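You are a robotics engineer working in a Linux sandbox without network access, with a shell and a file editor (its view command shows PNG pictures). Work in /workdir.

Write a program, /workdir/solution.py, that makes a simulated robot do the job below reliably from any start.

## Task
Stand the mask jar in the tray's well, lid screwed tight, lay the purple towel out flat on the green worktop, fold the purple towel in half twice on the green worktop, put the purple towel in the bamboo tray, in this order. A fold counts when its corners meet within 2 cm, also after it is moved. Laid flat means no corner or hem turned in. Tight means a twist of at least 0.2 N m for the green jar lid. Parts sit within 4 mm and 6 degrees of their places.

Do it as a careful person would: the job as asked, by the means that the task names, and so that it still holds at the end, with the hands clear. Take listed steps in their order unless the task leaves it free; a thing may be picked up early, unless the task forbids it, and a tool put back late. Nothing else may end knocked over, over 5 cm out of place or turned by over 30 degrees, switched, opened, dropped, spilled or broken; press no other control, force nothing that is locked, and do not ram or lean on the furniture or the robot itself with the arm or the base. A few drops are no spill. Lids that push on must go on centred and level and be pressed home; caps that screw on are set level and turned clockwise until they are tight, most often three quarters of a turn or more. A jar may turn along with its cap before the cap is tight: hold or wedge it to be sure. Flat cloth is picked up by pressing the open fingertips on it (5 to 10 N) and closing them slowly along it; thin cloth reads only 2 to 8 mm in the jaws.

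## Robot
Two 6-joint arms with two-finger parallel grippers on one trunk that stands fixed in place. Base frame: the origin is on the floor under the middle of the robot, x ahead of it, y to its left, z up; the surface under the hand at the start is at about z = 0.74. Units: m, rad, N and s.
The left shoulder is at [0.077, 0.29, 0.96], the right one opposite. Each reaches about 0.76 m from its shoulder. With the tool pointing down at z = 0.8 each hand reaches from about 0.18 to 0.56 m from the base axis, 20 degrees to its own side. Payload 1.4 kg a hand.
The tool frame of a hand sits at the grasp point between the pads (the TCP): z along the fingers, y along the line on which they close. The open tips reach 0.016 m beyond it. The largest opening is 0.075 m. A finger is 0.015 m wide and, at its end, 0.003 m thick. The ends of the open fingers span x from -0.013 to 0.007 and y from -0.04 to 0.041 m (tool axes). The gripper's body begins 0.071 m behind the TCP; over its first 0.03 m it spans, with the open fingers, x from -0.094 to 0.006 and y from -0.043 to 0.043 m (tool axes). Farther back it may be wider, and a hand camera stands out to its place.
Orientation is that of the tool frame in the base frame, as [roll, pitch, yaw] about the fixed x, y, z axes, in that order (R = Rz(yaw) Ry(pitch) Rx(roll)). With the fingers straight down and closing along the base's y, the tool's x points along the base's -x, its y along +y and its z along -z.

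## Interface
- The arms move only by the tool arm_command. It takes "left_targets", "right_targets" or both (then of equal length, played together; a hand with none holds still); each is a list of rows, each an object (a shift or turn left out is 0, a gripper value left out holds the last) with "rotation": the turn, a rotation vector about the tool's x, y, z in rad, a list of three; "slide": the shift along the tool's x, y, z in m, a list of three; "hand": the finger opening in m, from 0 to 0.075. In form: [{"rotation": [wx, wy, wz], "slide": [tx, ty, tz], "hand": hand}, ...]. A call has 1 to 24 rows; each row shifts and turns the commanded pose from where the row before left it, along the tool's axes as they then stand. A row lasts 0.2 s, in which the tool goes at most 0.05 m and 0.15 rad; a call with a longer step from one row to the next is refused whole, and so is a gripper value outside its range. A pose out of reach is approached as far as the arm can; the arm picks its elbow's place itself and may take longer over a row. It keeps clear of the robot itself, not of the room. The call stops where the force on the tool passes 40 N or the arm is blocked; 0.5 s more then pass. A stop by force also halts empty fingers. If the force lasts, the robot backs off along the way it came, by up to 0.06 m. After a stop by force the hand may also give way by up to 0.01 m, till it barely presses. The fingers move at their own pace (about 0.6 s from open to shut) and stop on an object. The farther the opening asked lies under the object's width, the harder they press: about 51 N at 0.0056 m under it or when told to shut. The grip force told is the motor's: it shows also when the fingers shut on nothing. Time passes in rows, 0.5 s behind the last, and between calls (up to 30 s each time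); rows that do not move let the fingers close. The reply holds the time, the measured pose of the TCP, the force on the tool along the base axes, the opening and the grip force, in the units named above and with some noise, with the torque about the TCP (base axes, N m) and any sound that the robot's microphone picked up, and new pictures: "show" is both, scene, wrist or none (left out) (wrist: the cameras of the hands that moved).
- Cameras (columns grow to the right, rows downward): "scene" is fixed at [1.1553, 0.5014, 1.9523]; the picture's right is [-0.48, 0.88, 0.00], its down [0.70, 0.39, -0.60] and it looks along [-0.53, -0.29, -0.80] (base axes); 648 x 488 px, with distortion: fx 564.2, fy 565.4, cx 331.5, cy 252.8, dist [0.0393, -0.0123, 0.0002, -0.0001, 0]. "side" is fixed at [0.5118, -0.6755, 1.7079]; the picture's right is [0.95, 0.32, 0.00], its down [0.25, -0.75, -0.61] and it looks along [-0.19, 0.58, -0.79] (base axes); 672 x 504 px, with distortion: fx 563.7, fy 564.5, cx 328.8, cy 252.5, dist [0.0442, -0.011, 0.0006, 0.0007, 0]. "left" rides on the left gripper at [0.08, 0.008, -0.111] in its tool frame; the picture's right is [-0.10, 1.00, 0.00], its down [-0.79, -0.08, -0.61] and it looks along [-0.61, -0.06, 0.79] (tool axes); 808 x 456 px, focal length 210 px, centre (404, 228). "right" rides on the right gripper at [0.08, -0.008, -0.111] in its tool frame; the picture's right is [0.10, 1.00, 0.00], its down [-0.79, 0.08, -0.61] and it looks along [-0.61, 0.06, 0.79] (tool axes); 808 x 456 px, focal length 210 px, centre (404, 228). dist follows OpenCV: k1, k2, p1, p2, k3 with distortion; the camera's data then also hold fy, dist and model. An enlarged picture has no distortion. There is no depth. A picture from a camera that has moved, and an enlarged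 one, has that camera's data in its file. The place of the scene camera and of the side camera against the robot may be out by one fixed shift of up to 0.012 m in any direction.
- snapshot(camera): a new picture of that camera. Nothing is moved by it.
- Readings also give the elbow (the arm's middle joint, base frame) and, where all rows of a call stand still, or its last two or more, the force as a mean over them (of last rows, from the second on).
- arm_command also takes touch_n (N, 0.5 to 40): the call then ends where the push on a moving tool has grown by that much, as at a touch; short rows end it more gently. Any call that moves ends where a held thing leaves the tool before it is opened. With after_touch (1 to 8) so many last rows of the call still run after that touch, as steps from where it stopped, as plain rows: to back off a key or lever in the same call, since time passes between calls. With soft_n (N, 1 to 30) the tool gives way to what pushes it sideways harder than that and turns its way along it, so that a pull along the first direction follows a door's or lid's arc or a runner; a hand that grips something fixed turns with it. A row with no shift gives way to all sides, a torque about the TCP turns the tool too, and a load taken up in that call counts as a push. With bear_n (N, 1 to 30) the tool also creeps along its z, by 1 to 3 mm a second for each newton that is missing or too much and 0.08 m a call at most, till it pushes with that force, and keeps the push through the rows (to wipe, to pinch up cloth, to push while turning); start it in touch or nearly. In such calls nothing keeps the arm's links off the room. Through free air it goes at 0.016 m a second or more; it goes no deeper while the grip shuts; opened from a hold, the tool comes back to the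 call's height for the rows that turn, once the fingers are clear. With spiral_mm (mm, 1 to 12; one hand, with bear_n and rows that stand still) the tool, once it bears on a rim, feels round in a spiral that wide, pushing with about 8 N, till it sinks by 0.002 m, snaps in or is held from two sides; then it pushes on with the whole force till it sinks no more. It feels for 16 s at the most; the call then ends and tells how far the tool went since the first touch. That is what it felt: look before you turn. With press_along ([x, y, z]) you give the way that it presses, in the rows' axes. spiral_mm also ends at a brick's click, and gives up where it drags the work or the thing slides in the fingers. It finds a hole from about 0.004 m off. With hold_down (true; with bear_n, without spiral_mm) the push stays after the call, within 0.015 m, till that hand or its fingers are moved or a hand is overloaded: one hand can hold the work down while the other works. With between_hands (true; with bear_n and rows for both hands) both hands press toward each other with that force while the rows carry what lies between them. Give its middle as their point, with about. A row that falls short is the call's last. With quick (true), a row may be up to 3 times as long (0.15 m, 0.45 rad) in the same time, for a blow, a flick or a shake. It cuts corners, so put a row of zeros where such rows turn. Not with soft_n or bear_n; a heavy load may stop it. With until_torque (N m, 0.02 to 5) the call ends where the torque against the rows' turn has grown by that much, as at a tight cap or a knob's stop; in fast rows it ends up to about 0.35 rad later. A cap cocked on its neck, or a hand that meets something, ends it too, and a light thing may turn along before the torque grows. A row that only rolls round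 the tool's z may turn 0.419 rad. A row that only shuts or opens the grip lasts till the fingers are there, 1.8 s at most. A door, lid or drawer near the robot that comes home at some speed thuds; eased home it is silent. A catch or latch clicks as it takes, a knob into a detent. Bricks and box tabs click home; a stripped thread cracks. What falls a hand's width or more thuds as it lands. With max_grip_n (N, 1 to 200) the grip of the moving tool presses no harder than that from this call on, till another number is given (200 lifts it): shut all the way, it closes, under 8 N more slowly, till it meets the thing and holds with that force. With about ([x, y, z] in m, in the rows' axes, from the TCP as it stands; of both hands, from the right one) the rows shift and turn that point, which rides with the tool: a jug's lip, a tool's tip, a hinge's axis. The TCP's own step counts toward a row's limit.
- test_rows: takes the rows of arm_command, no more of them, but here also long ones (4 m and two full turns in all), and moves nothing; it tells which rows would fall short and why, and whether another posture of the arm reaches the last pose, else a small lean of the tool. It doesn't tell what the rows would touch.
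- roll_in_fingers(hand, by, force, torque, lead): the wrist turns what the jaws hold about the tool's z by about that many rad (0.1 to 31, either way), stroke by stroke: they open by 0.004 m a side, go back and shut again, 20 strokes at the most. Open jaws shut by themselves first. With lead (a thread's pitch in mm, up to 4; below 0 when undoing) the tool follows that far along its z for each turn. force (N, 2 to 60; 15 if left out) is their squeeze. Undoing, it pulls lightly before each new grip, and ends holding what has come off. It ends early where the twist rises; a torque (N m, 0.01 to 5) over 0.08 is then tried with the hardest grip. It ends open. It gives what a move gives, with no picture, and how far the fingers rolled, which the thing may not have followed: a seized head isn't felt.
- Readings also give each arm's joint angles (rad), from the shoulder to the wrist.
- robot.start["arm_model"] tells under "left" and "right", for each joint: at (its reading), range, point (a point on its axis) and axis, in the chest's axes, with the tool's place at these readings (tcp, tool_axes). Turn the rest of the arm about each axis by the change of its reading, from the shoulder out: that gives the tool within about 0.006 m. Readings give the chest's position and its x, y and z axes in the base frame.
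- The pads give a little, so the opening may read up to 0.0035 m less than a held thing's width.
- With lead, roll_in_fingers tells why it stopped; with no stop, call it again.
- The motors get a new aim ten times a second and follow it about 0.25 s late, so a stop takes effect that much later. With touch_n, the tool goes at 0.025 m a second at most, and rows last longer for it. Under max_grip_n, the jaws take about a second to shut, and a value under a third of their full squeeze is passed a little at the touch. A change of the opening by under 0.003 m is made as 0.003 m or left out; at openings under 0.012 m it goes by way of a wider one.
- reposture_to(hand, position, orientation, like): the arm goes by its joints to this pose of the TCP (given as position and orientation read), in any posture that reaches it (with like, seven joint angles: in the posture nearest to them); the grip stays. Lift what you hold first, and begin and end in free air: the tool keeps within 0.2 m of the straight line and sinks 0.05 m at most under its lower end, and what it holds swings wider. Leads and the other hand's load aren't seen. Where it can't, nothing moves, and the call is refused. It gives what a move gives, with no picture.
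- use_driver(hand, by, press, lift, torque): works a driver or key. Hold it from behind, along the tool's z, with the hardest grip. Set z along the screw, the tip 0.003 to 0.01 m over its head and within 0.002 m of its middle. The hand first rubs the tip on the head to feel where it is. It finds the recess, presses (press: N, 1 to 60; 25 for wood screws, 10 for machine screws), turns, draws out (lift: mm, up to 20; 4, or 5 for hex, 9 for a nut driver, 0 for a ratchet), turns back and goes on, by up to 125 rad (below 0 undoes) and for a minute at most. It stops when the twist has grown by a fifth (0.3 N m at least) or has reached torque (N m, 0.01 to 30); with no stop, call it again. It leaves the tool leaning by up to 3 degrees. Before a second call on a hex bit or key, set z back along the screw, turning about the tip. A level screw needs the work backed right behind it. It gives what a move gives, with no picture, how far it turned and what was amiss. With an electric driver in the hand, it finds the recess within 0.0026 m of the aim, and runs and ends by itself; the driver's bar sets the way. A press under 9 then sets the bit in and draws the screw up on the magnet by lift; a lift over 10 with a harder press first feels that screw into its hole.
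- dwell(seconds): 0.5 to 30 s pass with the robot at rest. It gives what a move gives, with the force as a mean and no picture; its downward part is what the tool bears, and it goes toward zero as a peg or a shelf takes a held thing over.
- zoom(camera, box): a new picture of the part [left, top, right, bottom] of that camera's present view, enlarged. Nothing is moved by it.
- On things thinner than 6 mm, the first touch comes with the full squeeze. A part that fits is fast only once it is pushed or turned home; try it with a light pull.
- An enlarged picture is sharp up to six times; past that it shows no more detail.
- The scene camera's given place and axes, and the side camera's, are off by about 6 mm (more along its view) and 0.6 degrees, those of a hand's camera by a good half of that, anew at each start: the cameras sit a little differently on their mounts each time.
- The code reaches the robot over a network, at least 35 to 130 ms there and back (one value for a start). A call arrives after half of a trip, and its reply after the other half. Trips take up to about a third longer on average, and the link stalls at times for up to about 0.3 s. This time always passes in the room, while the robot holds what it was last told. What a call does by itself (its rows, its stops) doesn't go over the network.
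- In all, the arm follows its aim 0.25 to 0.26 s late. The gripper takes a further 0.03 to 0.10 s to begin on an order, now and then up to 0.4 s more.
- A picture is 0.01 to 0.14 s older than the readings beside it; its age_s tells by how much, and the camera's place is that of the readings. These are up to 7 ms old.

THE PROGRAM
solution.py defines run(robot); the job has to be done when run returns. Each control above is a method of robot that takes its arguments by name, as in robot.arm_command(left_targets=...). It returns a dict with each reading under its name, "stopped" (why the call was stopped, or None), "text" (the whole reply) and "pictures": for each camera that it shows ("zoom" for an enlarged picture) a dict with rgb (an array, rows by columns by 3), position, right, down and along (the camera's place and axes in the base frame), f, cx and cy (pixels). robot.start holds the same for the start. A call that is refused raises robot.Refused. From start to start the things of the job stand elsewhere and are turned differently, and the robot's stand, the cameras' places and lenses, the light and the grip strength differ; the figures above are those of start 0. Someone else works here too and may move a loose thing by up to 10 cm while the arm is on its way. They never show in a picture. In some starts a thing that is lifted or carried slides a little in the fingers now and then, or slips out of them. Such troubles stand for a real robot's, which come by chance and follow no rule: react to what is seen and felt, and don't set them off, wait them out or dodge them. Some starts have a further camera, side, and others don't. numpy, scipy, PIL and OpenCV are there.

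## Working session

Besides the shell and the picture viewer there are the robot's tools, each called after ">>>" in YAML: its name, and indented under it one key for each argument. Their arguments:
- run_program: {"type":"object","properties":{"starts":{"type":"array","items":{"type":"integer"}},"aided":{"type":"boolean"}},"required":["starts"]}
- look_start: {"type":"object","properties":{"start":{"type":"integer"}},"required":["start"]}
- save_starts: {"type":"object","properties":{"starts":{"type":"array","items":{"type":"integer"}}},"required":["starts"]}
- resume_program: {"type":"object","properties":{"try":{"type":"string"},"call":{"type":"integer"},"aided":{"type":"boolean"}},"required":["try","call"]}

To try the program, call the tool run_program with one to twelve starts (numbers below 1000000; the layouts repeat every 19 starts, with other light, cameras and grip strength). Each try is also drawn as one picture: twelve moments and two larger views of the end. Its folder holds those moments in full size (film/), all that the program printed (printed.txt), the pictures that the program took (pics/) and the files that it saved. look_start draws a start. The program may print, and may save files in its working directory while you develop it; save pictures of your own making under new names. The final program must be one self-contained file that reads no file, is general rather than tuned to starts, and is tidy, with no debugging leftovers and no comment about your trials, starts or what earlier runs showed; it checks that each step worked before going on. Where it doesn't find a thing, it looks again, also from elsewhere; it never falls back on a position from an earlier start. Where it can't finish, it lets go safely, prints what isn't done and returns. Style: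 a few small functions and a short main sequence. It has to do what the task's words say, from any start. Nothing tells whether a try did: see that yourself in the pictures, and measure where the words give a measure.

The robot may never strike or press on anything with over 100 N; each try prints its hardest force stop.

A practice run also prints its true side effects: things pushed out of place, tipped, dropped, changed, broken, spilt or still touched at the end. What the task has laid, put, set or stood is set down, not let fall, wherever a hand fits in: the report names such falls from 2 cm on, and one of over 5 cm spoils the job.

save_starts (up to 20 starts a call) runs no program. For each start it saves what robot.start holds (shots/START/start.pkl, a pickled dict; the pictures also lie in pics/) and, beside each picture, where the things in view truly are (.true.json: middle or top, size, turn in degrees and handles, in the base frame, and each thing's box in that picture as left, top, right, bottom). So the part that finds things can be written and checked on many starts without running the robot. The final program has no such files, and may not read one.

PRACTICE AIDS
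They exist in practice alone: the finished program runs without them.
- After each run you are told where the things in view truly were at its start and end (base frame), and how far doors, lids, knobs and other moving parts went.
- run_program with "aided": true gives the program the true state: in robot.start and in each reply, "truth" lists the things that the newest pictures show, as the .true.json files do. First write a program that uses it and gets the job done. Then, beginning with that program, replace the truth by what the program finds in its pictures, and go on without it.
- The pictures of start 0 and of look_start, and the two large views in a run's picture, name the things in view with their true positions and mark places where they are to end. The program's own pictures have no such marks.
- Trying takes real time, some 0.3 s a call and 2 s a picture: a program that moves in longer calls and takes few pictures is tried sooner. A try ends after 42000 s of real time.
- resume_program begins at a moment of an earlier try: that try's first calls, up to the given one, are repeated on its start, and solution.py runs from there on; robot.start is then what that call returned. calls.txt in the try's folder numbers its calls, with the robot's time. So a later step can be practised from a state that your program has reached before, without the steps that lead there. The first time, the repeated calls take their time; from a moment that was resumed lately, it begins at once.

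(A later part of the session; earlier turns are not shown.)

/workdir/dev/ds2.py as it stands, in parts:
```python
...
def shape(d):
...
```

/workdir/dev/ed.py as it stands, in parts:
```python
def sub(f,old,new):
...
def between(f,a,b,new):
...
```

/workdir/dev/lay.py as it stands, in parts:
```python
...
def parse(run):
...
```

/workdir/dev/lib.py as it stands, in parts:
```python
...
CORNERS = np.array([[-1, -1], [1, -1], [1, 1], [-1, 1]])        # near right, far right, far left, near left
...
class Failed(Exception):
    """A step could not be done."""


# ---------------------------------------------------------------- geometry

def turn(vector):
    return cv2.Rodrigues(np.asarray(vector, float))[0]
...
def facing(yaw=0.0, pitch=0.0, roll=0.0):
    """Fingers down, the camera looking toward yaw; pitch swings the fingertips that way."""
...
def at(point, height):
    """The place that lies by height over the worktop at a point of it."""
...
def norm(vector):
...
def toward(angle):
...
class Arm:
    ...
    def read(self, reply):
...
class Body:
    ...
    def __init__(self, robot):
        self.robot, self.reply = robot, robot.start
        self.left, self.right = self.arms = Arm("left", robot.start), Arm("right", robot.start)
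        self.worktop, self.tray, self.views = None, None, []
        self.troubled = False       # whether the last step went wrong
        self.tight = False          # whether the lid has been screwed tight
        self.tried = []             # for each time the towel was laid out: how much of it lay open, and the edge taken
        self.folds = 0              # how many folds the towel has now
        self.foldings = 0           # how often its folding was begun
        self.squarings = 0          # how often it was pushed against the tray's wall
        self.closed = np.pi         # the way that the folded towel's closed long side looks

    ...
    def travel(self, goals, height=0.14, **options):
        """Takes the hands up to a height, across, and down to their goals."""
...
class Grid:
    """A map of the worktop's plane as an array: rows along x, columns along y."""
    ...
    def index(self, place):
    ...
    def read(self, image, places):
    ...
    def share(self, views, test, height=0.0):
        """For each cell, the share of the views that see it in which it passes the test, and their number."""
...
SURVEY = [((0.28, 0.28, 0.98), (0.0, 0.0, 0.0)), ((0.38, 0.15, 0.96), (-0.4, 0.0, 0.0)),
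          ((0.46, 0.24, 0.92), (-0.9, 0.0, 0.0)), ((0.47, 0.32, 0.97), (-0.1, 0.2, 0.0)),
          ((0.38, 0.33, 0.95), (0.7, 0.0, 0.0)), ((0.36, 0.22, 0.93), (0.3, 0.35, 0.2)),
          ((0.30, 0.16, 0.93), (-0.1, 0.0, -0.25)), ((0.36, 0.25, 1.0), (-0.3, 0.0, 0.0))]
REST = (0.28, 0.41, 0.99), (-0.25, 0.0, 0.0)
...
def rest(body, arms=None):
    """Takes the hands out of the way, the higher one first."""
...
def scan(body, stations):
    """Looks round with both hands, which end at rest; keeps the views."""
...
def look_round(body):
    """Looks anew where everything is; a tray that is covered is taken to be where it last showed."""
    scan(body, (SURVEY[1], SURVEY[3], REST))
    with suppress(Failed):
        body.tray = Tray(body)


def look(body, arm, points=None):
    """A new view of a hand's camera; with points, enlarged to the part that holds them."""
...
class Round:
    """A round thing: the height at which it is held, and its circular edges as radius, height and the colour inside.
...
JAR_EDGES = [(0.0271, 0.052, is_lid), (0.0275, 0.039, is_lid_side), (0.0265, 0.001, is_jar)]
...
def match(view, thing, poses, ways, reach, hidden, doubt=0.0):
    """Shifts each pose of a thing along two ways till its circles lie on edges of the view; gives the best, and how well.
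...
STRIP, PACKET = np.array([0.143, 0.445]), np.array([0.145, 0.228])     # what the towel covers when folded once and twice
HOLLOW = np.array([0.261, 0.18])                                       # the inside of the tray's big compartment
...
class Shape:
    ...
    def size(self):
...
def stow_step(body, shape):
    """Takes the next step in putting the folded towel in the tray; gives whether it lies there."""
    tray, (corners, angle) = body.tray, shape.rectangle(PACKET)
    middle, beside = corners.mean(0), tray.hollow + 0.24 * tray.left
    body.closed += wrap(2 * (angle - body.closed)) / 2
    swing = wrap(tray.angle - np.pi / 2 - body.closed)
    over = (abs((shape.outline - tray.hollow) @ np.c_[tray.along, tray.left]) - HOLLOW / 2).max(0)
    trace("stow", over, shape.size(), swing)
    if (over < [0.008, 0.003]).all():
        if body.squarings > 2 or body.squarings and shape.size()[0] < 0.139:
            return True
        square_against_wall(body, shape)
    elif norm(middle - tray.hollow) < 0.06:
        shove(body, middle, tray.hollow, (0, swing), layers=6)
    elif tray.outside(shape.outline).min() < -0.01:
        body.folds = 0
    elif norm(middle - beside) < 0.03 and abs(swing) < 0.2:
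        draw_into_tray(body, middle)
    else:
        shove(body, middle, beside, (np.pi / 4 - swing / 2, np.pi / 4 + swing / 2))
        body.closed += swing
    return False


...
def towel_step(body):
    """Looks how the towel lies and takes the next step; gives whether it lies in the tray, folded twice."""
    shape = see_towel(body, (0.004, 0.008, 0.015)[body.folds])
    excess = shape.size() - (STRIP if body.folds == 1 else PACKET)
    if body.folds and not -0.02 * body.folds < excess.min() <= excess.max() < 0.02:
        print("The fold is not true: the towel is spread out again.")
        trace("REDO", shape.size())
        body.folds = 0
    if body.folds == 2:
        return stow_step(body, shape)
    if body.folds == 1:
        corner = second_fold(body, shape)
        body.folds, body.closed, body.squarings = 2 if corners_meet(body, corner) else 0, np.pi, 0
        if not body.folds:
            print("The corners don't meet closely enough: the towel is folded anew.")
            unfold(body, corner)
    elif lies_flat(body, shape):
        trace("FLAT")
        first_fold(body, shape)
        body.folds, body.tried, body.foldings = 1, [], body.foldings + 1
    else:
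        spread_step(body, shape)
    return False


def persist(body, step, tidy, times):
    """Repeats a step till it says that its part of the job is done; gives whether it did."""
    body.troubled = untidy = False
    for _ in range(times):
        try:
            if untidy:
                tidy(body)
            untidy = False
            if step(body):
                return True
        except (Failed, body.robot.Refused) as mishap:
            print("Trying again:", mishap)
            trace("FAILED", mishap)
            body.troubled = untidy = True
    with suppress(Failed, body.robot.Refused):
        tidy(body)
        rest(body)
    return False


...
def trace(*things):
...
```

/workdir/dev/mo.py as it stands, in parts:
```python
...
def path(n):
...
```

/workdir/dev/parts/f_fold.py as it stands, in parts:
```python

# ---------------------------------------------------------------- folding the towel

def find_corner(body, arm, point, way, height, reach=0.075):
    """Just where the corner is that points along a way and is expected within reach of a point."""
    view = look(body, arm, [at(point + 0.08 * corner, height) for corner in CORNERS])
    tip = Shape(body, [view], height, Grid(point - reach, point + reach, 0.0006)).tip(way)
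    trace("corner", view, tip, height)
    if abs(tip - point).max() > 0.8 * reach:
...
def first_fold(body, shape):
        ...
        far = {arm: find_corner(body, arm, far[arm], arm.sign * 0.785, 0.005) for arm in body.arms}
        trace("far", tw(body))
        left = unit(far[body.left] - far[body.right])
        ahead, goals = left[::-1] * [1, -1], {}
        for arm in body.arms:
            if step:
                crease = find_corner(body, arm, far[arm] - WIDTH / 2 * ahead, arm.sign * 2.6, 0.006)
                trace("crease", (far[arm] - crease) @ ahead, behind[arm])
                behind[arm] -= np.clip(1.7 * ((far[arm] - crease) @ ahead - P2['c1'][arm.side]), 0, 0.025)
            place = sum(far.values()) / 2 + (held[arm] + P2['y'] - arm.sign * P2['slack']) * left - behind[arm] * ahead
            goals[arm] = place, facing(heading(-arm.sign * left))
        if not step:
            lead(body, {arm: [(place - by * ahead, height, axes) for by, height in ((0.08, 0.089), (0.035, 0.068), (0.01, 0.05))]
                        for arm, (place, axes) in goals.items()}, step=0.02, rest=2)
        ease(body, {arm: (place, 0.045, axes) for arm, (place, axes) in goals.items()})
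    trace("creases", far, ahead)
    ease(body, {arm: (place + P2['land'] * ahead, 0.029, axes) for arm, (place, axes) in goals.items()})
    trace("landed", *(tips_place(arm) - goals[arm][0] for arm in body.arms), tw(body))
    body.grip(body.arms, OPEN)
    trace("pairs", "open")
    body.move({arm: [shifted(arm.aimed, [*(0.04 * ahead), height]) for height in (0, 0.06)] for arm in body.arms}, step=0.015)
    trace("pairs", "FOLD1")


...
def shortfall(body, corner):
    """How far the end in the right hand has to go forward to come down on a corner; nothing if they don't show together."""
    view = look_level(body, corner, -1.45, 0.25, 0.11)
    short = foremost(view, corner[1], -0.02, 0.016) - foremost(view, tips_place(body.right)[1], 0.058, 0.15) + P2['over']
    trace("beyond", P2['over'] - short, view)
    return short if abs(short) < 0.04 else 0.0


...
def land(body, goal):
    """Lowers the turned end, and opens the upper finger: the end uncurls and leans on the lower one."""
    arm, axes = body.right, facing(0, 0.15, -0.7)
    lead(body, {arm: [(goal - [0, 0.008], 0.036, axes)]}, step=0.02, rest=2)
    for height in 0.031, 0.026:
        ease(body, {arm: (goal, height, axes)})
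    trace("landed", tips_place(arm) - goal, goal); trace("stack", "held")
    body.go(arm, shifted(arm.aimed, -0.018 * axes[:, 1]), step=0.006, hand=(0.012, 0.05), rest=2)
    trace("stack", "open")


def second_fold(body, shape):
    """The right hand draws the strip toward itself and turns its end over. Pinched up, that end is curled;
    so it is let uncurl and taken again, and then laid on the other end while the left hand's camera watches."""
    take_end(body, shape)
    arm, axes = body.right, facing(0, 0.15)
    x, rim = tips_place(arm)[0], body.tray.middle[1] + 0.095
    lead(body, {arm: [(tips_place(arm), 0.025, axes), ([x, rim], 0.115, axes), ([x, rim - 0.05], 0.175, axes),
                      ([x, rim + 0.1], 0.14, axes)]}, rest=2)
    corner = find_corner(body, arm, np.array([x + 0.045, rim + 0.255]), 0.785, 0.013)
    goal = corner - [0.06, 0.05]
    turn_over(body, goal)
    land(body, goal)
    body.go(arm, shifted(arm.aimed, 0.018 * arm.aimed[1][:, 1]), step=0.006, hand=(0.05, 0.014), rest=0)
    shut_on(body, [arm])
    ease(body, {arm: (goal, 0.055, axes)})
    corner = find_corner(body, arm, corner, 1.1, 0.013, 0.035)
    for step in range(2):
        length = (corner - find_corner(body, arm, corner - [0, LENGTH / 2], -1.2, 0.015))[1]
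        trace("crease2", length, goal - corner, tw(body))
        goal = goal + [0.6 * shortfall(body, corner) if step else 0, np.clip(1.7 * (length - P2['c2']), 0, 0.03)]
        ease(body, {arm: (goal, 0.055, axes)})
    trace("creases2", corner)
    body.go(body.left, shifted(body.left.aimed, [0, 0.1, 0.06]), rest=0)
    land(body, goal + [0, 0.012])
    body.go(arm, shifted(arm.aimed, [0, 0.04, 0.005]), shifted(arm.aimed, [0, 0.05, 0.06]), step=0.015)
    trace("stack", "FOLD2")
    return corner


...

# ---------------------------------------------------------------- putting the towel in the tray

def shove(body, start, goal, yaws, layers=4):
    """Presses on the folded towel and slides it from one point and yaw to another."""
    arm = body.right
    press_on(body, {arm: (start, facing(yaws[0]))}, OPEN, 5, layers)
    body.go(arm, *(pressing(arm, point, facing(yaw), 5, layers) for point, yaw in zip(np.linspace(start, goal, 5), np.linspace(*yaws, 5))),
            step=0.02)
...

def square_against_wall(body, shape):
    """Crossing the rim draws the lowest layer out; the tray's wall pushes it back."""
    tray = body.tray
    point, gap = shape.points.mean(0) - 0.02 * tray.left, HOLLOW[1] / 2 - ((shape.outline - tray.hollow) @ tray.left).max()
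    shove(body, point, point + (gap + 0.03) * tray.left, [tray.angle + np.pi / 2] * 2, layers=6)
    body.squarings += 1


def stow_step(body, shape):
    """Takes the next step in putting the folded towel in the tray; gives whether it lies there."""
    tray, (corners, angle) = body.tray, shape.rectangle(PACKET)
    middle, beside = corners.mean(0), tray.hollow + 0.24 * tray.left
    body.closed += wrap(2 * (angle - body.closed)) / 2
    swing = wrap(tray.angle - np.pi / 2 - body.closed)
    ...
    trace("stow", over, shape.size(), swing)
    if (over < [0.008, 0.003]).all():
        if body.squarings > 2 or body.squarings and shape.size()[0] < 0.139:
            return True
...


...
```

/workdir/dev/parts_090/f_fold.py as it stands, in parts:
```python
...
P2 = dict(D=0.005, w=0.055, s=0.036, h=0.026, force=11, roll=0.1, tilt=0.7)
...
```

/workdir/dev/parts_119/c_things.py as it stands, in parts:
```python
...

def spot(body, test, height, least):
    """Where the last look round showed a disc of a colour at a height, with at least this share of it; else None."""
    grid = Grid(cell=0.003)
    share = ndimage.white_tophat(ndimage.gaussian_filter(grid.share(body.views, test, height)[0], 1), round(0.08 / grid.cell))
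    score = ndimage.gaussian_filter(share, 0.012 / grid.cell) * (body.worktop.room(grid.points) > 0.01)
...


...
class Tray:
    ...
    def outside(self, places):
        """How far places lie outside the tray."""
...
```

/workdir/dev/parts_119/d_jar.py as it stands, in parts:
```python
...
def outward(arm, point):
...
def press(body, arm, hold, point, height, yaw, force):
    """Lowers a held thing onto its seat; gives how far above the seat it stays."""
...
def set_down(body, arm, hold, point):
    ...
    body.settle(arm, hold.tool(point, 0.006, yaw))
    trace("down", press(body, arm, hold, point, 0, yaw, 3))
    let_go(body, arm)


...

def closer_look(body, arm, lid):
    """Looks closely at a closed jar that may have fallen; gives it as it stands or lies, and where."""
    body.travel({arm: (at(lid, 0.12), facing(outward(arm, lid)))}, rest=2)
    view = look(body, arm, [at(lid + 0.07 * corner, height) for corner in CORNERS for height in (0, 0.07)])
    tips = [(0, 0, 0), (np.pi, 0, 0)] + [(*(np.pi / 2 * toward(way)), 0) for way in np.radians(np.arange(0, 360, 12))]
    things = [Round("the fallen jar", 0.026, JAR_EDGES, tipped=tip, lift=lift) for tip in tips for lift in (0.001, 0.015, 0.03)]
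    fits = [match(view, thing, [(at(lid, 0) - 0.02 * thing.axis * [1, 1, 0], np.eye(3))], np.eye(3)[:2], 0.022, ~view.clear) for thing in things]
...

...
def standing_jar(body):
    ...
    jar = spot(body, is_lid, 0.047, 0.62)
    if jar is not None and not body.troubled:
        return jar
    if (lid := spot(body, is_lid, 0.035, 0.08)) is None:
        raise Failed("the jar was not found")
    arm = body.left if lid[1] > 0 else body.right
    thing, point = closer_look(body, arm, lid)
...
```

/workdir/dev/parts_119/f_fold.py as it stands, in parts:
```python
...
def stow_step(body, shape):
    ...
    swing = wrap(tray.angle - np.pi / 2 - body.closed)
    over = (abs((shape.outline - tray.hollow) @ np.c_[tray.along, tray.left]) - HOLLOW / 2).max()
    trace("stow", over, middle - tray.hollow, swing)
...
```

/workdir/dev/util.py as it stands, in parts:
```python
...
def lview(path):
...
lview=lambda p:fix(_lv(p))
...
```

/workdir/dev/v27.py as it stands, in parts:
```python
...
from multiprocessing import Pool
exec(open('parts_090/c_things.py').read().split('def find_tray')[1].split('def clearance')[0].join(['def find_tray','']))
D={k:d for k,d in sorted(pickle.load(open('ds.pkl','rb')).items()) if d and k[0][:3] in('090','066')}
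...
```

```bash
cd /workdir/dev && cat > t_.py <<'E'
from util import *
import lib,glob,re,os,time
from lib import *
np.set_printoptions(precision=2,suppress=True,linewidth=200)
tips=[(0,0,0),(np.pi,0,0)]+[(*(np.pi/2*toward(way)),0) for way in np.radians(np.arange(0,360,12))]
things=[Round("x",0.026,JAR_EDGES,tipped=tip,lift=lift) for tip in tips for lift in (0,.005,0.016,0.03)]
for d in sorted(glob.glob('/workdir/runs/*_start*')):
    if not os.path.exists(d+'/dev.txt'): continue
    for m in re.finditer(r'measure \[(m\d+)\] the fallen jar \[(.*?)\] (\S+) (\[.*)',open(d+'/dev.txt').read()):
        v=lview(f'{d}/{m[1]}.view');p=np.array(m[2].split(),float)[:2]/1e3
        grid=Grid(p-.1,p+.1,.003);s=ndimage.gaussian_filter(grid.share([v],is_lid,.04)[0],4);lid=grid.points.reshape(-1,2)[s.argmax()];t=time.time()
        S=np.array([match(v,th,[(at(lid,0)-0.02*th.axis*[1,1,0],np.eye(3))],np.eye(3)[:2],0.022,~v.clear)[1] for th in things]).reshape(-1,4)
        print(d[14:],m[1],m[3],m[4],'| spot %.2f'%s.max(),np.round((lid-p)*1e3),'up',S[0],'down %.2f'%S[1].max(),'lying',S[2:].max(0),'%.0fs'%(time.time()-t))
E
python3 t_.py
```

```text
092_start84 m6 0.11 [-1.  -0.1  0. ] 0.027 | spot 0.78 [-22.  -1.] up [ 0.    0.01 -0.01 -0.03] down 0.05 lying [ 0.11  0.06  0.02 -0.01] 6s
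092_start87 m8 0.11 [-1.   0.1  0. ] 0.027 | spot 0.77 [-22.   2.] up [ 0.    0.    0.   -0.03] down 0.04 lying [ 0.1   0.09  0.01 -0.01] 6s
093_start89 m13 0.07841 [0. 0. 1.] 0.027 | spot 0.96 [ 5. -1.] up [ 0.08  0.11  0.04 -0.  ] down 0.00 lying [-0.01 -0.01 -0.02 -0.  ] 6s
093_start96 m8 0.14 [0. 0. 1.] 0.027 | spot 0.96 [ 5. -1.] up [0.13 0.12 0.04 0.01] down 0.03 lying [-0.01 -0.02 -0.03 -0.02] 6s
093_start96 m12 0.14 [0. 0. 1.] 0.027 | spot 0.96 [ 2. -1.] up [0.13 0.12 0.04 0.01] down 0.03 lying [-0.02 -0.02 -0.03 -0.03] 6s
093_start96 m16 0.14 [0. 0. 1.] 0.027 | spot 0.96 [ 5. -1.] up [0.14 0.13 0.04 0.02] down 0.03 lying [-0.01 -0.02 -0.03 -0.03] 6s
097_start50 m8 0.15 [0. 0. 1.] 0.027 | spot 0.96 [ 5. -1.] up [0.14 0.13 0.04 0.02] down 0.03 lying [-0.01 -0.02 -0.03 -0.02] 6s
097_start76 m8 0.13 [0. 0. 1.] 0.027 | spot 0.96 [ 5. -1.] up [0.12 0.11 0.03 0.01] down 0.02 lying [-0.01 -0.03 -0.03 -0.03] 6s
097_start76 m10 0.14 [0. 0. 1.] 0.027 | spot 0.96 [ 5. -1.] up [0.14 0.11 0.04 0.02] down 0.04 lying [-0.01 -0.02 -0.02 -0.01] 6s
097_start90 m8 0.13 [0. 0. 1.] 0.027 | spot 0.96 [ 2. -1.] up [0.11 0.13 0.03 0.01] down 0.02 lying [-0.02 -0.02 -0.03 -0.03] 6s
102_start1 m8 0.14 [0. 0. 1.] 0.027 | spot 0.96 [ 5. -1.] up [0.14 0.14 0.04 0.01] down 0.04 lying [-0.01 -0.02 -0.03 -0.02] 6s
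102_start3 m8 0.15 [0. 0. 1.] 0.027 | spot 0.96 [ 5. -1.] up [0.13 0.16 0.06 0.02] down 0.06 lying [-0.01 -0.01 -0.01 -0.02] 6s
119_start205 m12 0.14 [0. 0. 1.] 0.027 | spot 0.96 [ 5. -1.] up [0.12 0.13 0.03 0.01] down 0.05 lying [-0.01 -0.01 -0.02 -0.02] 6s
119_start207 m8 0.05426 [ 0. -0. -1.] 0.027 | spot 0.73 [-19.  -7.] up [-0.01 -0.01 -0.03 -0.03] down 0.05 lying [ 0.05  0.02 -0.01 -0.02] 6s
119_start207 m10 0.02172 [ 0. -1.  0.] 0.027 | spot 0.45 [ -1. -22.] up [-0.02 -0.02 -0.02 -0.03] down -0.01 lying [ 0.02  0.01 -0.   -0.02] 6s
119_start207 m12 0.15 [0. 0. 1.] 0.027 | spot 0.96 [ 5. -1.] up [0.15 0.12 0.05 0.02] down 0.04 lying [-0.01 -0.01 -0.03 -0.02] 6s
119_start207 m14 0.15 [0. 0. 1.] 0.027 | spot 0.96 [ 5. -1.] up [0.14 0.11 0.04 0.02] down 0.03 lying [-0.01 -0.02 -0.03 -0.02] 6s
119_start210 m13 0.0521 [ 1.  -0.3  0. ] 0.027 | spot 0.48 [ 23. -13.] up [-0.01 -0.01 -0.03 -0.04] down -0.04 lying [0.04 0.06 0.02 0.  ] 6s
119_start210 m15 0.0697 [0.9 0.5 0. ] 0.027 | spot 0.44 [20. 14.] up [ 0.02  0.02 -0.01 -0.03] down -0.03 lying [ 0.07  0.06  0.01 -0.01] 6s
119_start210 m17 0.13 [0. 0. 1.] 0.027 | spot 0.96 [2. 2.] up [0.12 0.11 0.02 0.  ] down 0.05 lying [-0.02 -0.02 -0.03 -0.02] 6s
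120_start218 m11 0.03977 [ 0.6  0.8 -0. ] 0.027 | spot 0.59 [ 8. 20.] up [-0.03 -0.03 -0.04 -0.03] down 0.01 lying [ 0.04  0.03 -0.01 -0.02] 6s
120_start218 m13 0.12 [0. 0. 1.] 0.027 | spot 0.91 [-1.  2.] up [0.11 0.12 0.05 0.02] down 0.05 lying [-0.01 -0.01 -0.01 -0.01] 6s
120_start218 m19 -0.03968 [ 0.6 -0.8  0. ] 0.027 | spot 0.96 [5. 5.] up [0.09 0.07 0.03 0.02] down 0.04 lying [0.01 0.   0.   0.01] 6s
120_start218 m21 0.03015 [0. 0. 1.] 0.027 | spot 0.95 [5. 5.] up [0.08 0.09 0.02 0.02] down 0.01 lying [-0.   -0.   -0.01 -0.01] 6s
120_start219 m6 0.14 [0. 0. 1.] 0.027 | spot 0.96 [ 5. -1.] up [0.13 0.16 0.04 0.02] down 0.04 lying [-0.01 -0.01 -0.02 -0.02] 6s
120_start220 m8 0.14 [0. 0. 1.] 0.027 | spot 0.96 [ 5. -1.] up [0.13 0.15 0.06 0.03] down 0.04 lying [-0.01 -0.02 -0.03 -0.02] 6s
120_start222 m11 0.14 [0. 0. 1.] 0.027 | spot 0.96 [2. 2.] up [0.13 0.08 0.03 0.  ] down 0.06 lying [-0.02 -0.02 -0.02 -0.03] 6s
120_start222 m13 0.11 [-1.  -0.1  0. ] 0.027 | spot 0.71 [-22.  -4.] up [-0.03 -0.01 -0.01 -0.04] down 0.02 lying [ 0.1   0.08  0.02 -0.  ] 7s
120_start222 m15 0.02615 [ 0.4 -0.9  0. ] 0.027 | spot 0.46 [  5. -19.] up [-0.03 -0.03 -0.03 -0.03] down -0.00 lying [ 0.03  0.   -0.01 -0.02] 6s
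120_start222 m17 0.15 [0. 0. 1.] 0.027 | spot 0.96 [2. 2.] up [0.15 0.09 0.04 0.01] down 0.06 lying [-0.02 -0.02 -0.02 -0.03] 6s
```

```bash
cd /workdir/dev && grep -h "TOWEL DONE" ../runs/120_start*/dev.txt | awk '{printf "%s/%s ",$5,$6}'; sed -n '/PARAMS/,/LAY F1/p' ../runs/120_start213/dev.txt | head -32 | cut -c1-170; cat > t_.py <<'E'
import re,glob,numpy as np,ast
np.set_printoptions(precision=1,suppress=True,linewidth=200)
R=[]
for d in sorted(glob.glob('/workdir/runs/119_start*')+glob.glob('/workdir/runs/120_start*')):
    for l in open(d+'/dev.txt'):
        if ' shape ' in l: C=np.array([list(map(float,x.split())) for x in re.findall(r'\[(-?\d+ -?\d+ -?\d+)\]',l)])
        if 'PARAMS' in l: o=[np.argmax(C[:,:2]@k) for k in([1,1],[-1,1],[-1,-1],[1,-1])];F=C[o];cr=[];P=ast.literal_eval(l[l.index('{'):]);gaps=None
        if ' pinch ' in l and l.count('gap')==2: gaps=list(map(float,re.findall(r'gap (\S+)',l)))
        if ' crease ' in l: cr.append(list(map(float,l[l.index('[')+1:l.index(']')].split())))
        if 'LAY F1' in l:
            p=np.array(ast.literal_eval(l[l.index('['):]),float)
            R.append([o[0],o[1],np.linalg.norm(F[0]-F[1]),np.linalg.norm(F[2]-F[3]),(p[1]-p[0])[0],(p[2]-p[3])[0],*np.array(cr)[:,0],*gaps,P['c1']['left']*1e3,P['c1']['right']*1e3])
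R=np.array(R);print(len(R));print(R.mean(0));print(R.std(0));print(np.corrcoef(R.T)[4:6]*10)
for k in sorted(set(map(tuple,R[:,:2]))):
    m=(R[:,:2]==k).all(1);print(k,m.sum(),R[m,2:6].mean(0),R[m,2:6].std(0))
E
python3 t_.py
```

```text
1/1 3/1 2/1 1/1 2/1 3/1 2/1 3/1 1/0 1/1 2/1 1/1 3/1 3/1 1/1 2/1 221 PARAMS 0 {'y': 0.0095, 'slack': 0.001, 'c1': {'left': 0.131, 'right': 0.1345}, 'c2': 0.219, 'over': -0.004, 'land': 0.009}
225 corner l [327. 257.] seen-true [(3, -0.6, -1.4)]
227 corner r [ 338. -173.] seen-true [(0, -0.5, 1.7)]
230 pinch l [342 235 18] [0.1 0.01 -1.53] Fz 3.8 gap 4.5 r [350 -149 18] [0.1 -0.0 1.6] Fz 5.7 gap 4.3
233 corner l [468. 255.] seen-true [(2, -4.4, -2.8)]
235 corner r [ 467. -170.] seen-true [(1, -2.5, 2.7)]
235 far [[263 -156 114] [469 -173 6] [472 258 3] [264 256 97]] open 0.84 top 114
239 corner l [471. 257.] seen-true [(2, -1.6, -0.9)]
241 corner r [ 468. -172.] seen-true [(1, -1.3, 1.1)]
241 far [[416 -145 65] [469 -173 6] [472 258 3] [415 265 45]] open 0.53 top 65
243 corner l [327. 256.] seen-true []
243 crease [144.  52.]
245 corner r [ 332. -171.] seen-true []
245 crease [136.1  52. ]
248 corner l [474. 257.] seen-true [(2, -2.2, 0.2), (3, 32.8, -6.8)]
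250 corner r [ 468. -172.] seen-true [(1, -1.4, 1.2)]
250 far [[419 -149 64] [469 -173 6] [476 257 3] [441 264 46]] open 0.51 top 64
252 corner l [339. 258.] seen-true []
252 crease [135.3  29.9]
254 corner r [ 330. -168.] seen-true []
254 crease [137.5  49.2]
256 landed [5.8 0.2] [ 7.4 -0.2] [[430 -147 49] [469 -172 6] [477 258 3] [456 265 32]] open 0.48 top 49
259 LAY F1 [[476, 258, 3], [495, 262, 16], [473, -161, 11], [469, -172, 6]]
374 PARAMS 1 {'y': 0.0095, 'slack': 0.001, 'c1': {'left': 0.131, 'right': 0.1345}, 'c2': 0.219, 'over': -0.004, 'land': 0.009}
378 corner l [331. 283.] seen-true [(0, -0.1, -0.7)]
380 corner r [ 339. -144.] seen-true [(3, -0.5, 1.5)]
383 pinch l [346 261 18] [0.11 0.01 -1.53] Fz 4.7 gap 4.3 r [353 -120 18] [0.11 -0.0 1.61] Fz 5.7 gap 4.5
386 corner l [460. 295.] seen-true [(1, -4.4, -2.0)]
388 corner r [ 469. -135.] seen-true [(2, -4.9, 2.4)]
388 far [[260 280 97] [464 297 3] [474 -137 3] [266 -134 97]] open 0.82 top 111
392 corner l [462. 296.] seen-true [(1, -2.3, -0.5)]
394 corner r [ 471. -136.] seen-true [(2, -1.8, 1.0)]Traceback (most recent call last):
  File "/workdir/dev/t_.py", line 7, in <module>
    if 'PARAMS' in l: o=[np.argmax(C[:,:2]@k) for k in([1,1],[-1,1],[-1,-1],[1,-1])];F=C[o];cr=[];P=ast.literal_eval(l[l.index('{'):]);gaps=None
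                                   ^
NameError: name 'C' is not defined
```

```bash
cd /workdir/dev && cat > f1.py <<'E'
import re,glob,numpy as np,ast,sys
np.set_printoptions(precision=1,suppress=True,linewidth=200)
R=[]
for d in sorted(sum((glob.glob(f'/workdir/runs/{r}_start*') for r in sys.argv[1:]),[])):
    for l in open(d+'/dev.txt'):
        if ' shape ' in l: C=np.array([list(map(float,x.split())) for x in re.findall(r'\[(-?\d+ -?\d+ -?\d+)\]',l)])
        if 'PARAMS' in l: P=ast.literal_eval(l[l.index('{'):])
        if ' pinch ' in l and l.count('gap')==2: gaps=list(map(float,re.findall(r'gap (\S+)',l)));o=[np.argmax(C[:,:2]@k) for k in([1,1],[-1,1],[-1,-1],[1,-1])];F=C[o];cr=[];far=[]
        if ' crease ' in l: cr.append(list(map(float,l[l.index('[')+1:l.index(']')].split())))
        if ' far ' in l or ' landed ' in l and 'open' in l: far.append(np.array([list(map(float,x.split())) for x in re.findall(r'\[(-?\d+ -?\d+ -?\d+)\]',l)])[o])
        if 'LAY F1' in l:
            p=np.array(ast.literal_eval(l[l.index('['):]),float);cr=np.array(cr)
            for k,(lo,up) in enumerate(((0,1),(3,2))):
                c1=P['c1'][('left','right')[k]]*1e3;bh=cr[2+k,1]-np.clip(1.7*(cr[2+k,0]-c1),0,25)
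                R.append([k,o[lo],np.linalg.norm(F[lo]-F[up]),gaps[k],cr[k,0],cr[2+k,1],cr[2+k,0],bh,c1,far[3][lo,0]-far[1][lo,0],*(far[1][up]-far[1][lo]),*(far[3][up]-far[3][lo]),*(p[up]-p[lo])])
R=np.array(R)
if __name__=='__main__':
  print('side idx width gap cr1 bh1 cr2 bh2 c1 slid | step1 xyz | landed xyz | final xyz')
  L=R[R[:,0]==0];print(np.round(L[np.argsort(L[:,-3])][::2]).astype(int))
  for k in(0,1): print(R[R[:,0]==k].mean(0));print(R[R[:,0]==k].std(0));print(np.corrcoef(R[R[:,0]==k,1:].T)[-3]*10)
E
python3 f1.py 119 120
```

```text
Traceback (most recent call last):
  File "/workdir/dev/f1.py", line 10, in <module>
    if ' far ' in l or ' landed ' in l and 'open' in l: far.append(np.array([list(map(float,x.split())) for x in re.findall(r'\[(-?\d+ -?\d+ -?\d+)\]',l)])[o])
                                                                   ~~~~~~~~~~~~~~~~~~~~~~~~~~~~~~~~~~~~~~~~~~~~~~~~~~~~~~~~~~~~~~~~~~~~~~~~~~~~~~~~~~~~~~~~^^^
IndexError: index 2 is out of bounds for axis 0 with size 0
```

```bash
cd /workdir/dev && sed -i "s/if ' far ' in l or ' landed ' in l and 'open' in l/if (' far [' in l or ' landed ' in l) and 'open' in l/" f1.py; python3 f1.py 119 120
```

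```text
side idx width gap cr1 bh1 cr2 bh2 c1 slid | step1 xyz | landed xyz | final xyz
[[  0   2 265   4 134  47 134  41 130   5 -58  -5  47 -38  -6  32  -5   2  14]
 [  0   2 276   4 137  40 136  31 130  15 -65  -4  47 -35  -3  30  -1   2  13]
 [  0   1 275   3 153  27 138  15 131   7 -59  -3  57 -16  -8  40   0   6   6]
 [  0   1 273   4 140  36 134  32 131   6 -56  -3  44 -30  -2  30   0   7   8]
 [  0   1 271   4 137  41 133  37 130   3 -52   0  43 -34  -1  29   1   5   5]
 [  0   2 274   3 155  27 138  16 131   0 -57   5  50 -10   5  35   2   5   7]
 [  0   3 272   4 136  42 136  33 130   1 -53   5  45 -31   5  27   3   6  10]
 [  0   3 271   4 139  37 135  29 130   1 -53   2  39 -26   0  23   3   2  13]
 [  0   2 273   4 139  39 135  31 131   6 -58  -4  55 -30  -6  40   3   3   8]
 [  0   2 275   3 154  27 136  18 131   3 -55   0  57 -14   2  39   4   4   7]
 [  0   1 275   3 138  40 134  35 131   5 -54  -3  57 -28  -4  41   5   4   4]
 [  0   1 275   4 136  43 136  34 131   2 -53  -2  52 -30  -3  36   6   2  10]
 [  0   1 275   4 149  27 136  18 130   9 -55  -4  48 -18  -5  32   6   5   5]
 [  0   2 269   6 136  42 134  35 130   2 -55   2  56 -29   2  41   7   6   1]
 [  0   1 274   4 137  41 136  32 130   1 -54   2  39 -29   1  23   7   3   9]
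 [  0   2 272   4 137  41 134  36 131   2 -58   3  45 -31   4  31   7   4  13]
 [  0   1 274   3 152  27 137  17 131  13 -58  11  57 -19   7  43   8   4   5]
 [  0   0 273   4 139  38 137  28 131   0 -55  -3  48 -24  -1  32   9   1  16]
 [  0   1 272   4 140  35 136  26 130   1 -62   2  41 -30   3  25   9   5  15]
 [  0   2 274   4 136  42 137  31 130   1 -55   0  44 -26   2  29   9   3  15]
 [  0   1 274   4 137  41 135  34 130   0 -55  -3  48 -28  -2  33  10   5   9]
 [  0   2 272   4 139  39 134  33 131   0 -56   5  45 -27   6  30  10   5  13]
 [  0   2 272   4 139  38 135  30 130   3 -54   3  44 -24   2  28  11   0  22]
 [  0   3 274   4 139  37 135  29 130   0 -56   1  43 -25   2  27  11   3  10]
 [  0   2 272   5 141  34 136  26 131   4 -58   5  42 -23   3  26  13  -1  17]
 [  0   0 275   4 141  35 137  25 131   7 -57   4  45 -23   4  29  14   1  18]
 [  0   2 272   5 140  35 137  25 130   4 -58   4  48 -23   4  31  14   3  12]
 [  0   3 272   4 139  37 136  27 130   2 -54  -1  46 -23   2  29  14   5  12]
 [  0   1 276   4 143  32 136  24 131   6 -57  -1  56 -19  -2  41  15  -1   6]
 [  0   1 274   4 143  32 137  23 131   4 -58  -5  58 -17  -4  42  17  -4   0]
 [  0   2 270   4 144  30 136  22 131   3 -55   4  38 -17   4  22  18   1  17]
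 [  0   2 275   4 144  30 135  23 131   5 -57   7  42 -21   7  29  19   4  13]
 [  0   2 275   4 144  30 136  21 131   6 -60   4  45 -18   4  30  21   2  14]]
[  0.    1.7 273.3   4.1 141.6  35.7 135.7  27.2 130.7   4.2 -57.    0.6  48.8 -24.8   0.2  33.    8.2   2.6  10.1]
[0.  0.9 2.2 1.  5.8 6.  1.3 7.3 0.2 4.  3.1 4.9 7.3 6.6 4.9 7.1 6.  3.4 4.9]
[ 1.1  1.2  1.6 -0.8 -1.7  1.4 -1.8  0.3 -1.2 -0.2  2.2 -2.6  3.4  2.7 -2.4 10.  -4.9  2.2]
[  1.    1.3 273.4   4.3 137.7  45.1 135.   41.6 133.7  -0.3 -54.8  17.9  48.4 -36.   17.4  33.    9.2  13.    9.7]
[0.  0.9 2.8 0.6 3.1 5.  3.  7.3 0.7 0.7 2.6 4.9 7.4 8.1 4.5 7.3 3.4 3.2 4.8]
[-1.2  1.4  1.6  0.6 -1.4 -4.6  0.4 -2.4 -0.7 -0.4  1.   0.5 -0.5  1.6  0.8 10.   4.  -1.8]
```

```bash
cd /workdir/dev && cat > t_.py <<'E'
from f1 import *
for k in(0,1):
    L=R[R[:,0]==k];L=L[np.argsort(L[:,4])];need=L[:,7]+L[:,-3]-7
    print('side',k);print(np.round(np.array([L[:,4]-100,L[:,6]-100,need,L[:,-3],L[:,12]])).astype(int))
    for m in(L[:,4]<147,L[:,4]<999):
      for cols in([7],[7,4],[7,4,6],[7,4,6,3],[7,4,6,2],[7,4,6,9],[7,4,6,12],[7,4,6,10]):
        A=np.c_[L[m][:,cols]-L[m][:,cols].mean(0),np.ones(m.sum())];w=np.linalg.lstsq(A,L[m,-3],rcond=None)[0];print(cols,np.round(w*100),'%.1f'%(A@w-L[m,-3]).std(),end='; ')
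      print()
E
python3 t_.py 119 120 | tr -s ' '
```

```text
side 0
[[34 35 36 36 36 36 36 36 36 36 36 37 37 37 37 37 37 37 37 37 38 38 38 38 38 38 39 39 39 39 39 39 39 39 40 40 40 40 41 41 41 41 42 43 43 43 43 44 44 44 44 47 47 48 49 50 51 52 52 53 53 54 54 54 55]
 [34 34 34 37 36 36 35 34 34 37 35 36 33 36 36 36 34 35 36 34 33 34 36 36 36 34 34 35 35 35 37 35 36 36 36 36 34 37 37 36 37 36 36 36 37 36 36 36 38 35 36 34 37 35 36 37 37 34 37 36 38 38 36 41 38]
 [29 29 36 28 33 29 37 35 36 33 34 35 31 30 32 36 33 37 23 36 39 33 38 30 32 31 36 34 27 25 30 33 34 32 34 28 25 32 32 34 34 32 32 32 33 33 35 33 21 35 35 17 24 19 17 9 18 19 18 9 8 8 15 5 11]
 [-5 -3 7 3 6 3 10 7 6 9 7 9 1 4 7 11 3 10 -1 7 11 5 13 8 7 6 10 11 3 3 9 11 14 12 14 9 0 14 14 15 18 13 14 15 17 17 21 18 10 19 21 2 15 5 6 0 9 5 8 -1 0 0 4 3 2]
 [47 59 42 46 52 45 43 56 46 44 42 44 43 38 39 52 70 48 47 45 58 57 43 44 44 59 45 44 55 39 48 43 46 45 45 41 44 48 45 65 45 42 44 56 58 45 44 38 42 42 45 59 55 61 48 48 44 59 57 52 57 59 57 62 50]]
[7] [-81. 913.] 4.1; [7, 4] [-105. -51. 913.] 4.0; [7, 4, 6] [-147. -113. -94. 913.] 4.0; [7, 4, 6, 3] [-147. -113. -96. 15. 913.] 4.0; [7, 4, 6, 2] [-166. -136. -166. 47. 913.] 3.9; [7, 4, 6, 9] [-128. -28. -71. -85. 913.] 3.3; [7, 4, 6, 12] [-145. -109. -94. -1. 913.] 4.0; [7, 4, 6, 10] [-146. -110. -88. 13. 913.] 4.0; 
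[7] [-15. 817.] 5.9; [7, 4] [-137. -166. 817.] 4.5; [7, 4, 6] [-198. -209. -228. 817.] 4.1; [7, 4, 6, 3] [-197. -206. -226. 21. 817.] 4.1; [7, 4, 6, 2] [-204. -215. -256. 51. 817.] 4.0; [7, 4, 6, 9] [-225. -217. -229. -62. 817.] 3.6; [7, 4, 6, 12] [-196. -204. -228. -4. 817.] 4.1; [7, 4, 6, 10] [-201. -211. -220. 17. 817.] 4.1; 
side 1
[[32 32 33 34 34 35 35 35 35 35 35 36 36 36 36 36 36 36 36 36 37 37 37 37 37 37 37 37 37 37 37 37 37 38 38 38 38 38 38 38 38 38 38 38 38 38 38 38 38 38 38 38 38 38 39 39 39 39 40 41 46 46 47 47 48]
 [28 28 32 35 37 34 35 33 31 37 34 36 32 35 38 36 37 36 39 35 33 37 37 37 37 30 36 34 38 35 37 37 30 29 38 33 36 35 30 34 35 36 32 32 38 36 38 30 34 32 37 35 37 33 31 31 38 35 39 41 39 39 39 38 40]
 [63 54 53 54 37 49 49 53 52 42 48 50 50 43 41 42 38 43 40 46 49 39 43 38 45 53 51 50 39 52 37 40 50 51 39 45 45 44 52 48 52 43 49 41 38 43 35 51 43 50 46 43 35 49 48 51 41 44 36 27 25 23 24 26 25]
 [18 9 8 9 2 8 5 9 11 8 8 9 7 7 4 8 0 9 6 10 10 8 6 7 8 12 18 14 4 12 6 5 13 14 10 8 9 11 13 8 14 7 10 5 10 7 6 15 9 11 12 11 7 11 13 16 10 13 8 9 11 5 7 9 13]
 [60 60 60 36 39 58 45 43 44 42 41 44 44 50 59 39 46 45 42 44 67 41 50 41 43 47 48 52 46 56 53 42 45 48 51 44 53 50 43 43 46 61 44 43 73 54 52 54 44 47 43 44 42 45 39 41 43 44 54 52 48 60 55 60 56]]
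[7] [ 5. 917.] 3.5; [7, 4] [ 21. 47. 917.] 3.4; [7, 4, 6] [-29. -10. -98. 917.] 2.7; [7, 4, 6, 3] [ -37. -13. -100. 169. 917.] 2.6; [7, 4, 6, 2] [-28. -10. -96. 7. 917.] 2.7; [7, 4, 6, 9] [-30. -11. -98. -55. 917.] 2.7; [7, 4, 6, 12] [-29. -10. -98. -0. 917.] 2.7; [7, 4, 6, 10] [-29. -11. -98. -5. 917.] 2.7; 
[7] [ 2. 923.] 3.4; [7, 4] [ 20. 50. 923.] 3.4; [7, 4, 6] [-30. -8. -98. 923.] 2.7; [7, 4, 6, 3] [ -37. -6. -100. 161. 923.] 2.6; [7, 4, 6, 2] [-28. -7. -96. 9. 923.] 2.7; [7, 4, 6, 9] [-31. -7. -98. -49. 923.] 2.7; [7, 4, 6, 12] [-30. -8. -98. -0. 923.] 2.7; [7, 4, 6, 10] [-30. -8. -98. -3. 923.] 2.7; 
```

```bash
cd /workdir/dev && cat > e_.py <<'E'
from ed import *
sub('c_things.py','''def spot(body, test, height, least):
    """Where the last look round showed a disc of a colour at a height, with at least this share of it; else None."""
    grid = Grid(cell=0.003)
    share = ndimage.white_tophat(ndimage.gaussian_filter(grid.share(body.views, test, height)[0], 1), round(0.08 / grid.cell))''',
'''def spot(body, test, height, least, views=None):
    """Where the views, or the last look round, show a disc of a colour at a height, with at least this share of it; else None."""
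    grid = Grid(cell=0.003)
    share = ndimage.gaussian_filter(grid.share(views or body.views, test, height)[0], 1)
    share = ndimage.white_tophat(share, round(0.08 / grid.cell))''')
sub('d_jar.py','''    trace("down", press(body, arm, hold, point, 0, yaw, 3))
''','''    press(body, arm, hold, point, 0, yaw, 3)
''')
sub('d_jar.py','''def closer_look(body, arm, lid):
    """Looks closely at a closed jar that may have fallen; gives it as it stands or lies, and where."""
    body.travel({arm: (at(lid, 0.12), facing(outward(arm, lid)))}, rest=2)
''','''def glimpse_lid(body, views=None):
    """About where the closed jar's lid is, however the jar lies."""
    if (lid := spot(body, is_lid, 0.04, 0.08, views)) is None:
        raise Failed("the jar was not found")
    return lid


def closer_look(body, arm, lid):
    """Looks closely at the closed jar; gives it as it stands or lies, and where."""
    body.travel({arm: (at(lid, 0.12), facing(outward(arm, lid)))}, rest=2)
    lid = glimpse_lid(body, [look(body, arm, [at(lid + 0.1 * corner, 0.04) for corner in CORNERS])])
''')
sub('d_jar.py','for lift in (0.001, 0.015, 0.03)','for lift in (0.002, 0.016, 0.03)')
sub('d_jar.py','''    if jar is not None and not body.troubled:
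        return jar
    if (lid := spot(body, is_lid, 0.035, 0.08)) is None:
        raise Failed("the jar was not found")
''','''    if jar is not None and not body.troubled and body.tray.outside(jar) > 0:
        return jar
    lid = glimpse_lid(body) if jar is None else jar
''')
sub('f_fold.py',"behind[arm] -= np.clip(1.7 * ((far[arm] - crease) @ ahead - P2['c1'][arm.side]), 0, 0.025)","behind[arm] -= np.interp((far[arm] - crease) @ ahead, *ADVANCE[arm.side])")
sub('f_fold.py',"P2['y'] - arm.sign * P2['slack']","0.0085 - arm.sign * 0.001")
sub('f_fold.py',"P2['land']","0.009")
sub('f_fold.py',"0.058, 0.15) + P2['over']","0.058, 0.15) - 0.004")
sub('f_fold.py',"P2['over'] - short","-0.004 - short")
sub('f_fold.py',"P2['c2']","0.2185")
sub('f_fold.py','''folding the towel

''','''folding the towel

ADVANCE = {"left": ([0.144, 0.149], [0.0085, 0.026]),       # how far the crease lies from the far edge,
           "right": ([0.1345, 0.149], [0.0, 0.025])}        # and how far the hand has to go on for that


''')
sub('f_fold.py','''; trace("stack", "held")''','')
between('f_fold.py','def square_against_wall','def stow_step','''def square_against_wall(body, shape):
    """Crossing the rim draws some layers out; the two walls beside the corners push them back, in turn."""
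    tray, (way, offset, yaw, squeeze) = body.tray, WALLS[body.squarings % 2]
    way, offset = [way, offset] @ np.array([tray.along, tray.left])
    point, gap = shape.points.mean(0) + offset, squeeze - ((shape.outline - tray.hollow) @ way).max()
    body.squarings += 1
    shove(body, point, point + gap * way, [tray.angle + yaw] * 2, layers=6)


''')
sub('f_fold.py','''putting the towel in the tray

''','''putting the towel in the tray

WALLS = [((0, 1), (0, -0.02), np.pi / 2, HOLLOW[1] / 2 + 0.03),     # in the tray's axes: the way to the wall, where and with
         ((-1, 0), (-0.02, 0.02), 0, HOLLOW[0] / 2 + 0.025)]        # which yaw the hand presses, and how far the edge is aimed


''')
sub('f_fold.py','squeeze) = body.tray','aim) = body.tray')
sub('f_fold.py','offset, squeeze - (','offset, aim - (')
sub('f_fold.py','if body.squarings > 2 or body.squarings and shape.size()[0] < 0.139:','if body.squarings >= (2 if shape.size()[0] < 0.141 else 3):')
E
python3 e_.py; cat build.py; grep -n "trace" parts/*.py | grep -v ":    *trace(.*)$"; grep -n "P2" parts/*.py; grep -h " stow " ../runs/120_start21[2-7]/dev.txt | cut -c1-70 | paste - - 
```

```text
import sys,glob
src=''.join(open(f).read() for f in sorted(glob.glob('/workdir/dev/parts/*.py')))
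open('/workdir/dev/lib.py','w').write(src)
if len(sys.argv)>1:
    open('/workdir/solution.py','w').write(src+''.join(open('/workdir/dev/'+f).read() for f in sys.argv[1:] if f!='final'))
parts/z_trace.py:3:def trace(*things):
parts/z_trace.py:5:P2=dict(y=0.0095,slack=0.001,c1=dict(left=.131,right=.1345),c2=.219,over=-.004,land=.009)
568 stow [-45.5 307. ] [144. 234.] 1.61	576 stow [ -5.  227.5] [155.5 229.2] 0.06981
586 stow [-13.5  -6.5] [153.  226.5] -4.371e-08	593 stow [ -9.  -12.5] [132. 231.] 0.03491
698 stow [-41. 290.] [147. 231.] 1.57	706 stow [ -7. 230.] [154.8 225.2] 0.03491
716 stow [-0.5  4. ] [160.5 226.5] -0.03491	723 stow [-2.  -3.5] [153.  229.5] -4.371e-08
730 stow [  2.5 -14.5] [129.7 231.3] 0.03491	411 stow [ 52.  287.5] [150.3 231.9] 1.61
419 stow [ -2.  228.5] [155.3 226.1] -4.371e-08	429 stow [-14.   2.] [152.9 223.7] -4.371e-08
436 stow [ -9.5 -16. ] [126.2 226.8] -0.03491	630 stow [ 64. 292.] [147.9 229.9] 1.64
638 stow [ -0.5 224.5] [155.1 228. ] 0.03491	648 stow [-17.  -4.] [154.5 220.5] -0.03491
655 stow [-11.  -21.5] [126.  226.5] -4.371e-08	409 stow [ 83.5 291.5] [153. 231.] 1.57
417 stow [ -6.5 225.5] [155.2 224.7] 0.03491	427 stow [-19.   -3.5] [149.9 221.3] -0.06981
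434 stow [-14. -16.] [127.5 226.5] -4.371e-08	1025 stow [ 53.5 318.5] [145.5 240. ] 1.57
1033 stow [  5.5 231.5] [156.7 236.2] -4.371e-08	1043 stow [-2.  1.] [158.2 235.5] -4.371e-08
1050 stow [ -0.5 -14.5] [133.8 234.4] -4.371e-08	454 stow [-18.7 294.7] [148.5 232.5] 1.59
462 stow [ -9.6 227.7] [157.3 221.8] 0.04461	472 stow [-8.6  1.6] [154.5 225.2] -0.01976
479 stow [ -4.6 -14. ] [130.9 228.1] -0.06141	614 stow [  8.5 298. ] [147.3 231.3] 1.64
622 stow [ -5. 236.] [159.4 222. ] -4.371e-08	632 stow [-12.5   1. ] [158.6 220.1] -0.03491
639 stow [ -9.5 -10. ] [134.  222.4] 0.06981	
```

```bash
cd /workdir/dev && cat > e_.py <<'E'
from ed import *
sub('a_motion.py','''    """A step could not be done."""
''','''    """A step could not be done."""


class Missing(Failed):
    """A thing was not found."""
''')
sub('a_motion.py','''        self.tight = False ''','''        self.searching = False      # whether it missed a thing, so that the next look is taken from elsewhere too
        self.tight = False ''')
import glob,re
for f in glob.glob('parts/*.py'):
    s=open(f).read();open(f,'w').write(re.sub(r'raise Failed\((".* was not found")\)',r'raise Missing(\1)',s))
sub('b_vision.py','''    scan(body, (SURVEY[1], SURVEY[3], REST))
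''','''    scan(body, (SURVEY[2:] if body.searching else [SURVEY[1], SURVEY[3]]) + [REST])
    body.searching = False
''')
sub('f_fold.py','''        except (Failed, body.robot.Refused) as mishap:
''','''        except (Failed, body.robot.Refused, ValueError, IndexError, cv2.error) as mishap:
''')
sub('f_fold.py','''            body.troubled = untidy = True
''','''            body.troubled = untidy = True
            body.searching = isinstance(mishap, Missing)
''')
sub('f_fold.py','''            if step(body):
                return True''','''            if step(body):
                rest(body)
                return True''')
sub('f_fold.py','''- HOLLOW / 2).max(0)''','''- HOLLOW / 2).max()''')
sub('f_fold.py','''(over < [0.008, 0.003]).all()''','''over < 0.007''')
sub('f_fold.py','''    excess = shape.size() - (STRIP if body.folds == 1 else PACKET)
    if body.folds and not -0.02 * body.folds < excess.min() <= excess.max() < 0.02:
''','''    size, least, most = (STRIP, -0.02, 0.02) if body.folds == 1 else (PACKET, -0.04, 0.025)
    if body.folds and not all(least < excess < most for excess in shape.size() - size):
''')
E
python3 e_.py; cat > build.py <<'E'
import sys,glob,re
files=sorted(glob.glob('/workdir/dev/parts/*.py'))
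src=''.join(open(f).read() for f in files)
open('/workdir/dev/lib.py','w').write(src)
if sys.argv[1:]==['final']:
    s=re.sub(r'^ +trace\(.*\)\n','',''.join(open(f).read() for f in files[:-1]),flags=re.M)
    assert 'trace' not in s and 'P2' not in s;compile(s,'s','exec')
    open('/workdir/solution.py','w').write(s)
elif len(sys.argv)>1:
    open('/workdir/solution.py','w').write(src+''.join(open('/workdir/dev/'+f).read() for f in sys.argv[1:]))
E
cat > lint.py <<'E'
import ast,builtins,collections
s=open('/workdir/solution.py').read();t=ast.parse(s)
loads=collections.Counter([n.id for n in ast.walk(t) if isinstance(n,ast.Name) and isinstance(n.ctx,ast.Load)]+[n.attr for n in ast.walk(t) if isinstance(n,ast.Attribute) and isinstance(n.ctx,ast.Load)])
G=set(dir(builtins))
for n in t.body:
    if isinstance(n,(ast.FunctionDef,ast.ClassDef)): G.add(n.name)
    elif isinstance(n,(ast.Import,ast.ImportFrom)): G|={a.asname or a.name for a in n.names}
    else: G|={m.id for m in ast.walk(n) if isinstance(m,ast.Name) and isinstance(m.ctx,ast.Store)}
print('unused globals',[g for g in G-set(dir(builtins)) if not loads[g]])
print('unused attrs',{n.attr for n in ast.walk(t) if isinstance(n,ast.Attribute) and isinstance(n.ctx,ast.Store) and not loads[n.attr]})
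tops=[f for n in t.body for f in([n] if isinstance(n,ast.FunctionDef) else n.body if isinstance(n,ast.ClassDef) else []) if isinstance(f,ast.FunctionDef)]
for f in tops:
    if not loads[f.name] and f.name not in('__init__','run'): print('unused',f.name)
    st={m.id for m in ast.walk(f) if isinstance(m,ast.Name) and isinstance(m.ctx,ast.Store)}|{m.arg for m in ast.walk(f) if isinstance(m,ast.arg)}|{m.name for m in ast.walk(f) if isinstance(m,ast.FunctionDef) and m is not f}
    ld={m.id for m in ast.walk(f) if isinstance(m,ast.Name) and isinstance(m.ctx,ast.Load)}
    if st-ld-{'_','self'}: print(f.name,'unused',st-ld-{'_','self'})
    if ld-st-G: print(f.name,'UNDEFINED',ld-st-G)
    if f.end_lineno-f.lineno>26: print(f.name,'long',f.end_lineno-f.lineno)
L=s.split('\n');print(len(L),'lines; >130:',sum(len(l)>130 for l in L),'max',max(map(len,L)),'functions',len(tops))
E
python3 build.py final && python3 lint.py
```

```text
unused globals ['least_squares', 'run']
unused attrs set()
send UNDEFINED {'refusal'}
unused ground
calibrate long 61
check_hold unused {'score'}
persist UNDEFINED {'mishap'}
1824 lines; >130: 18 max 146 functions 192
```

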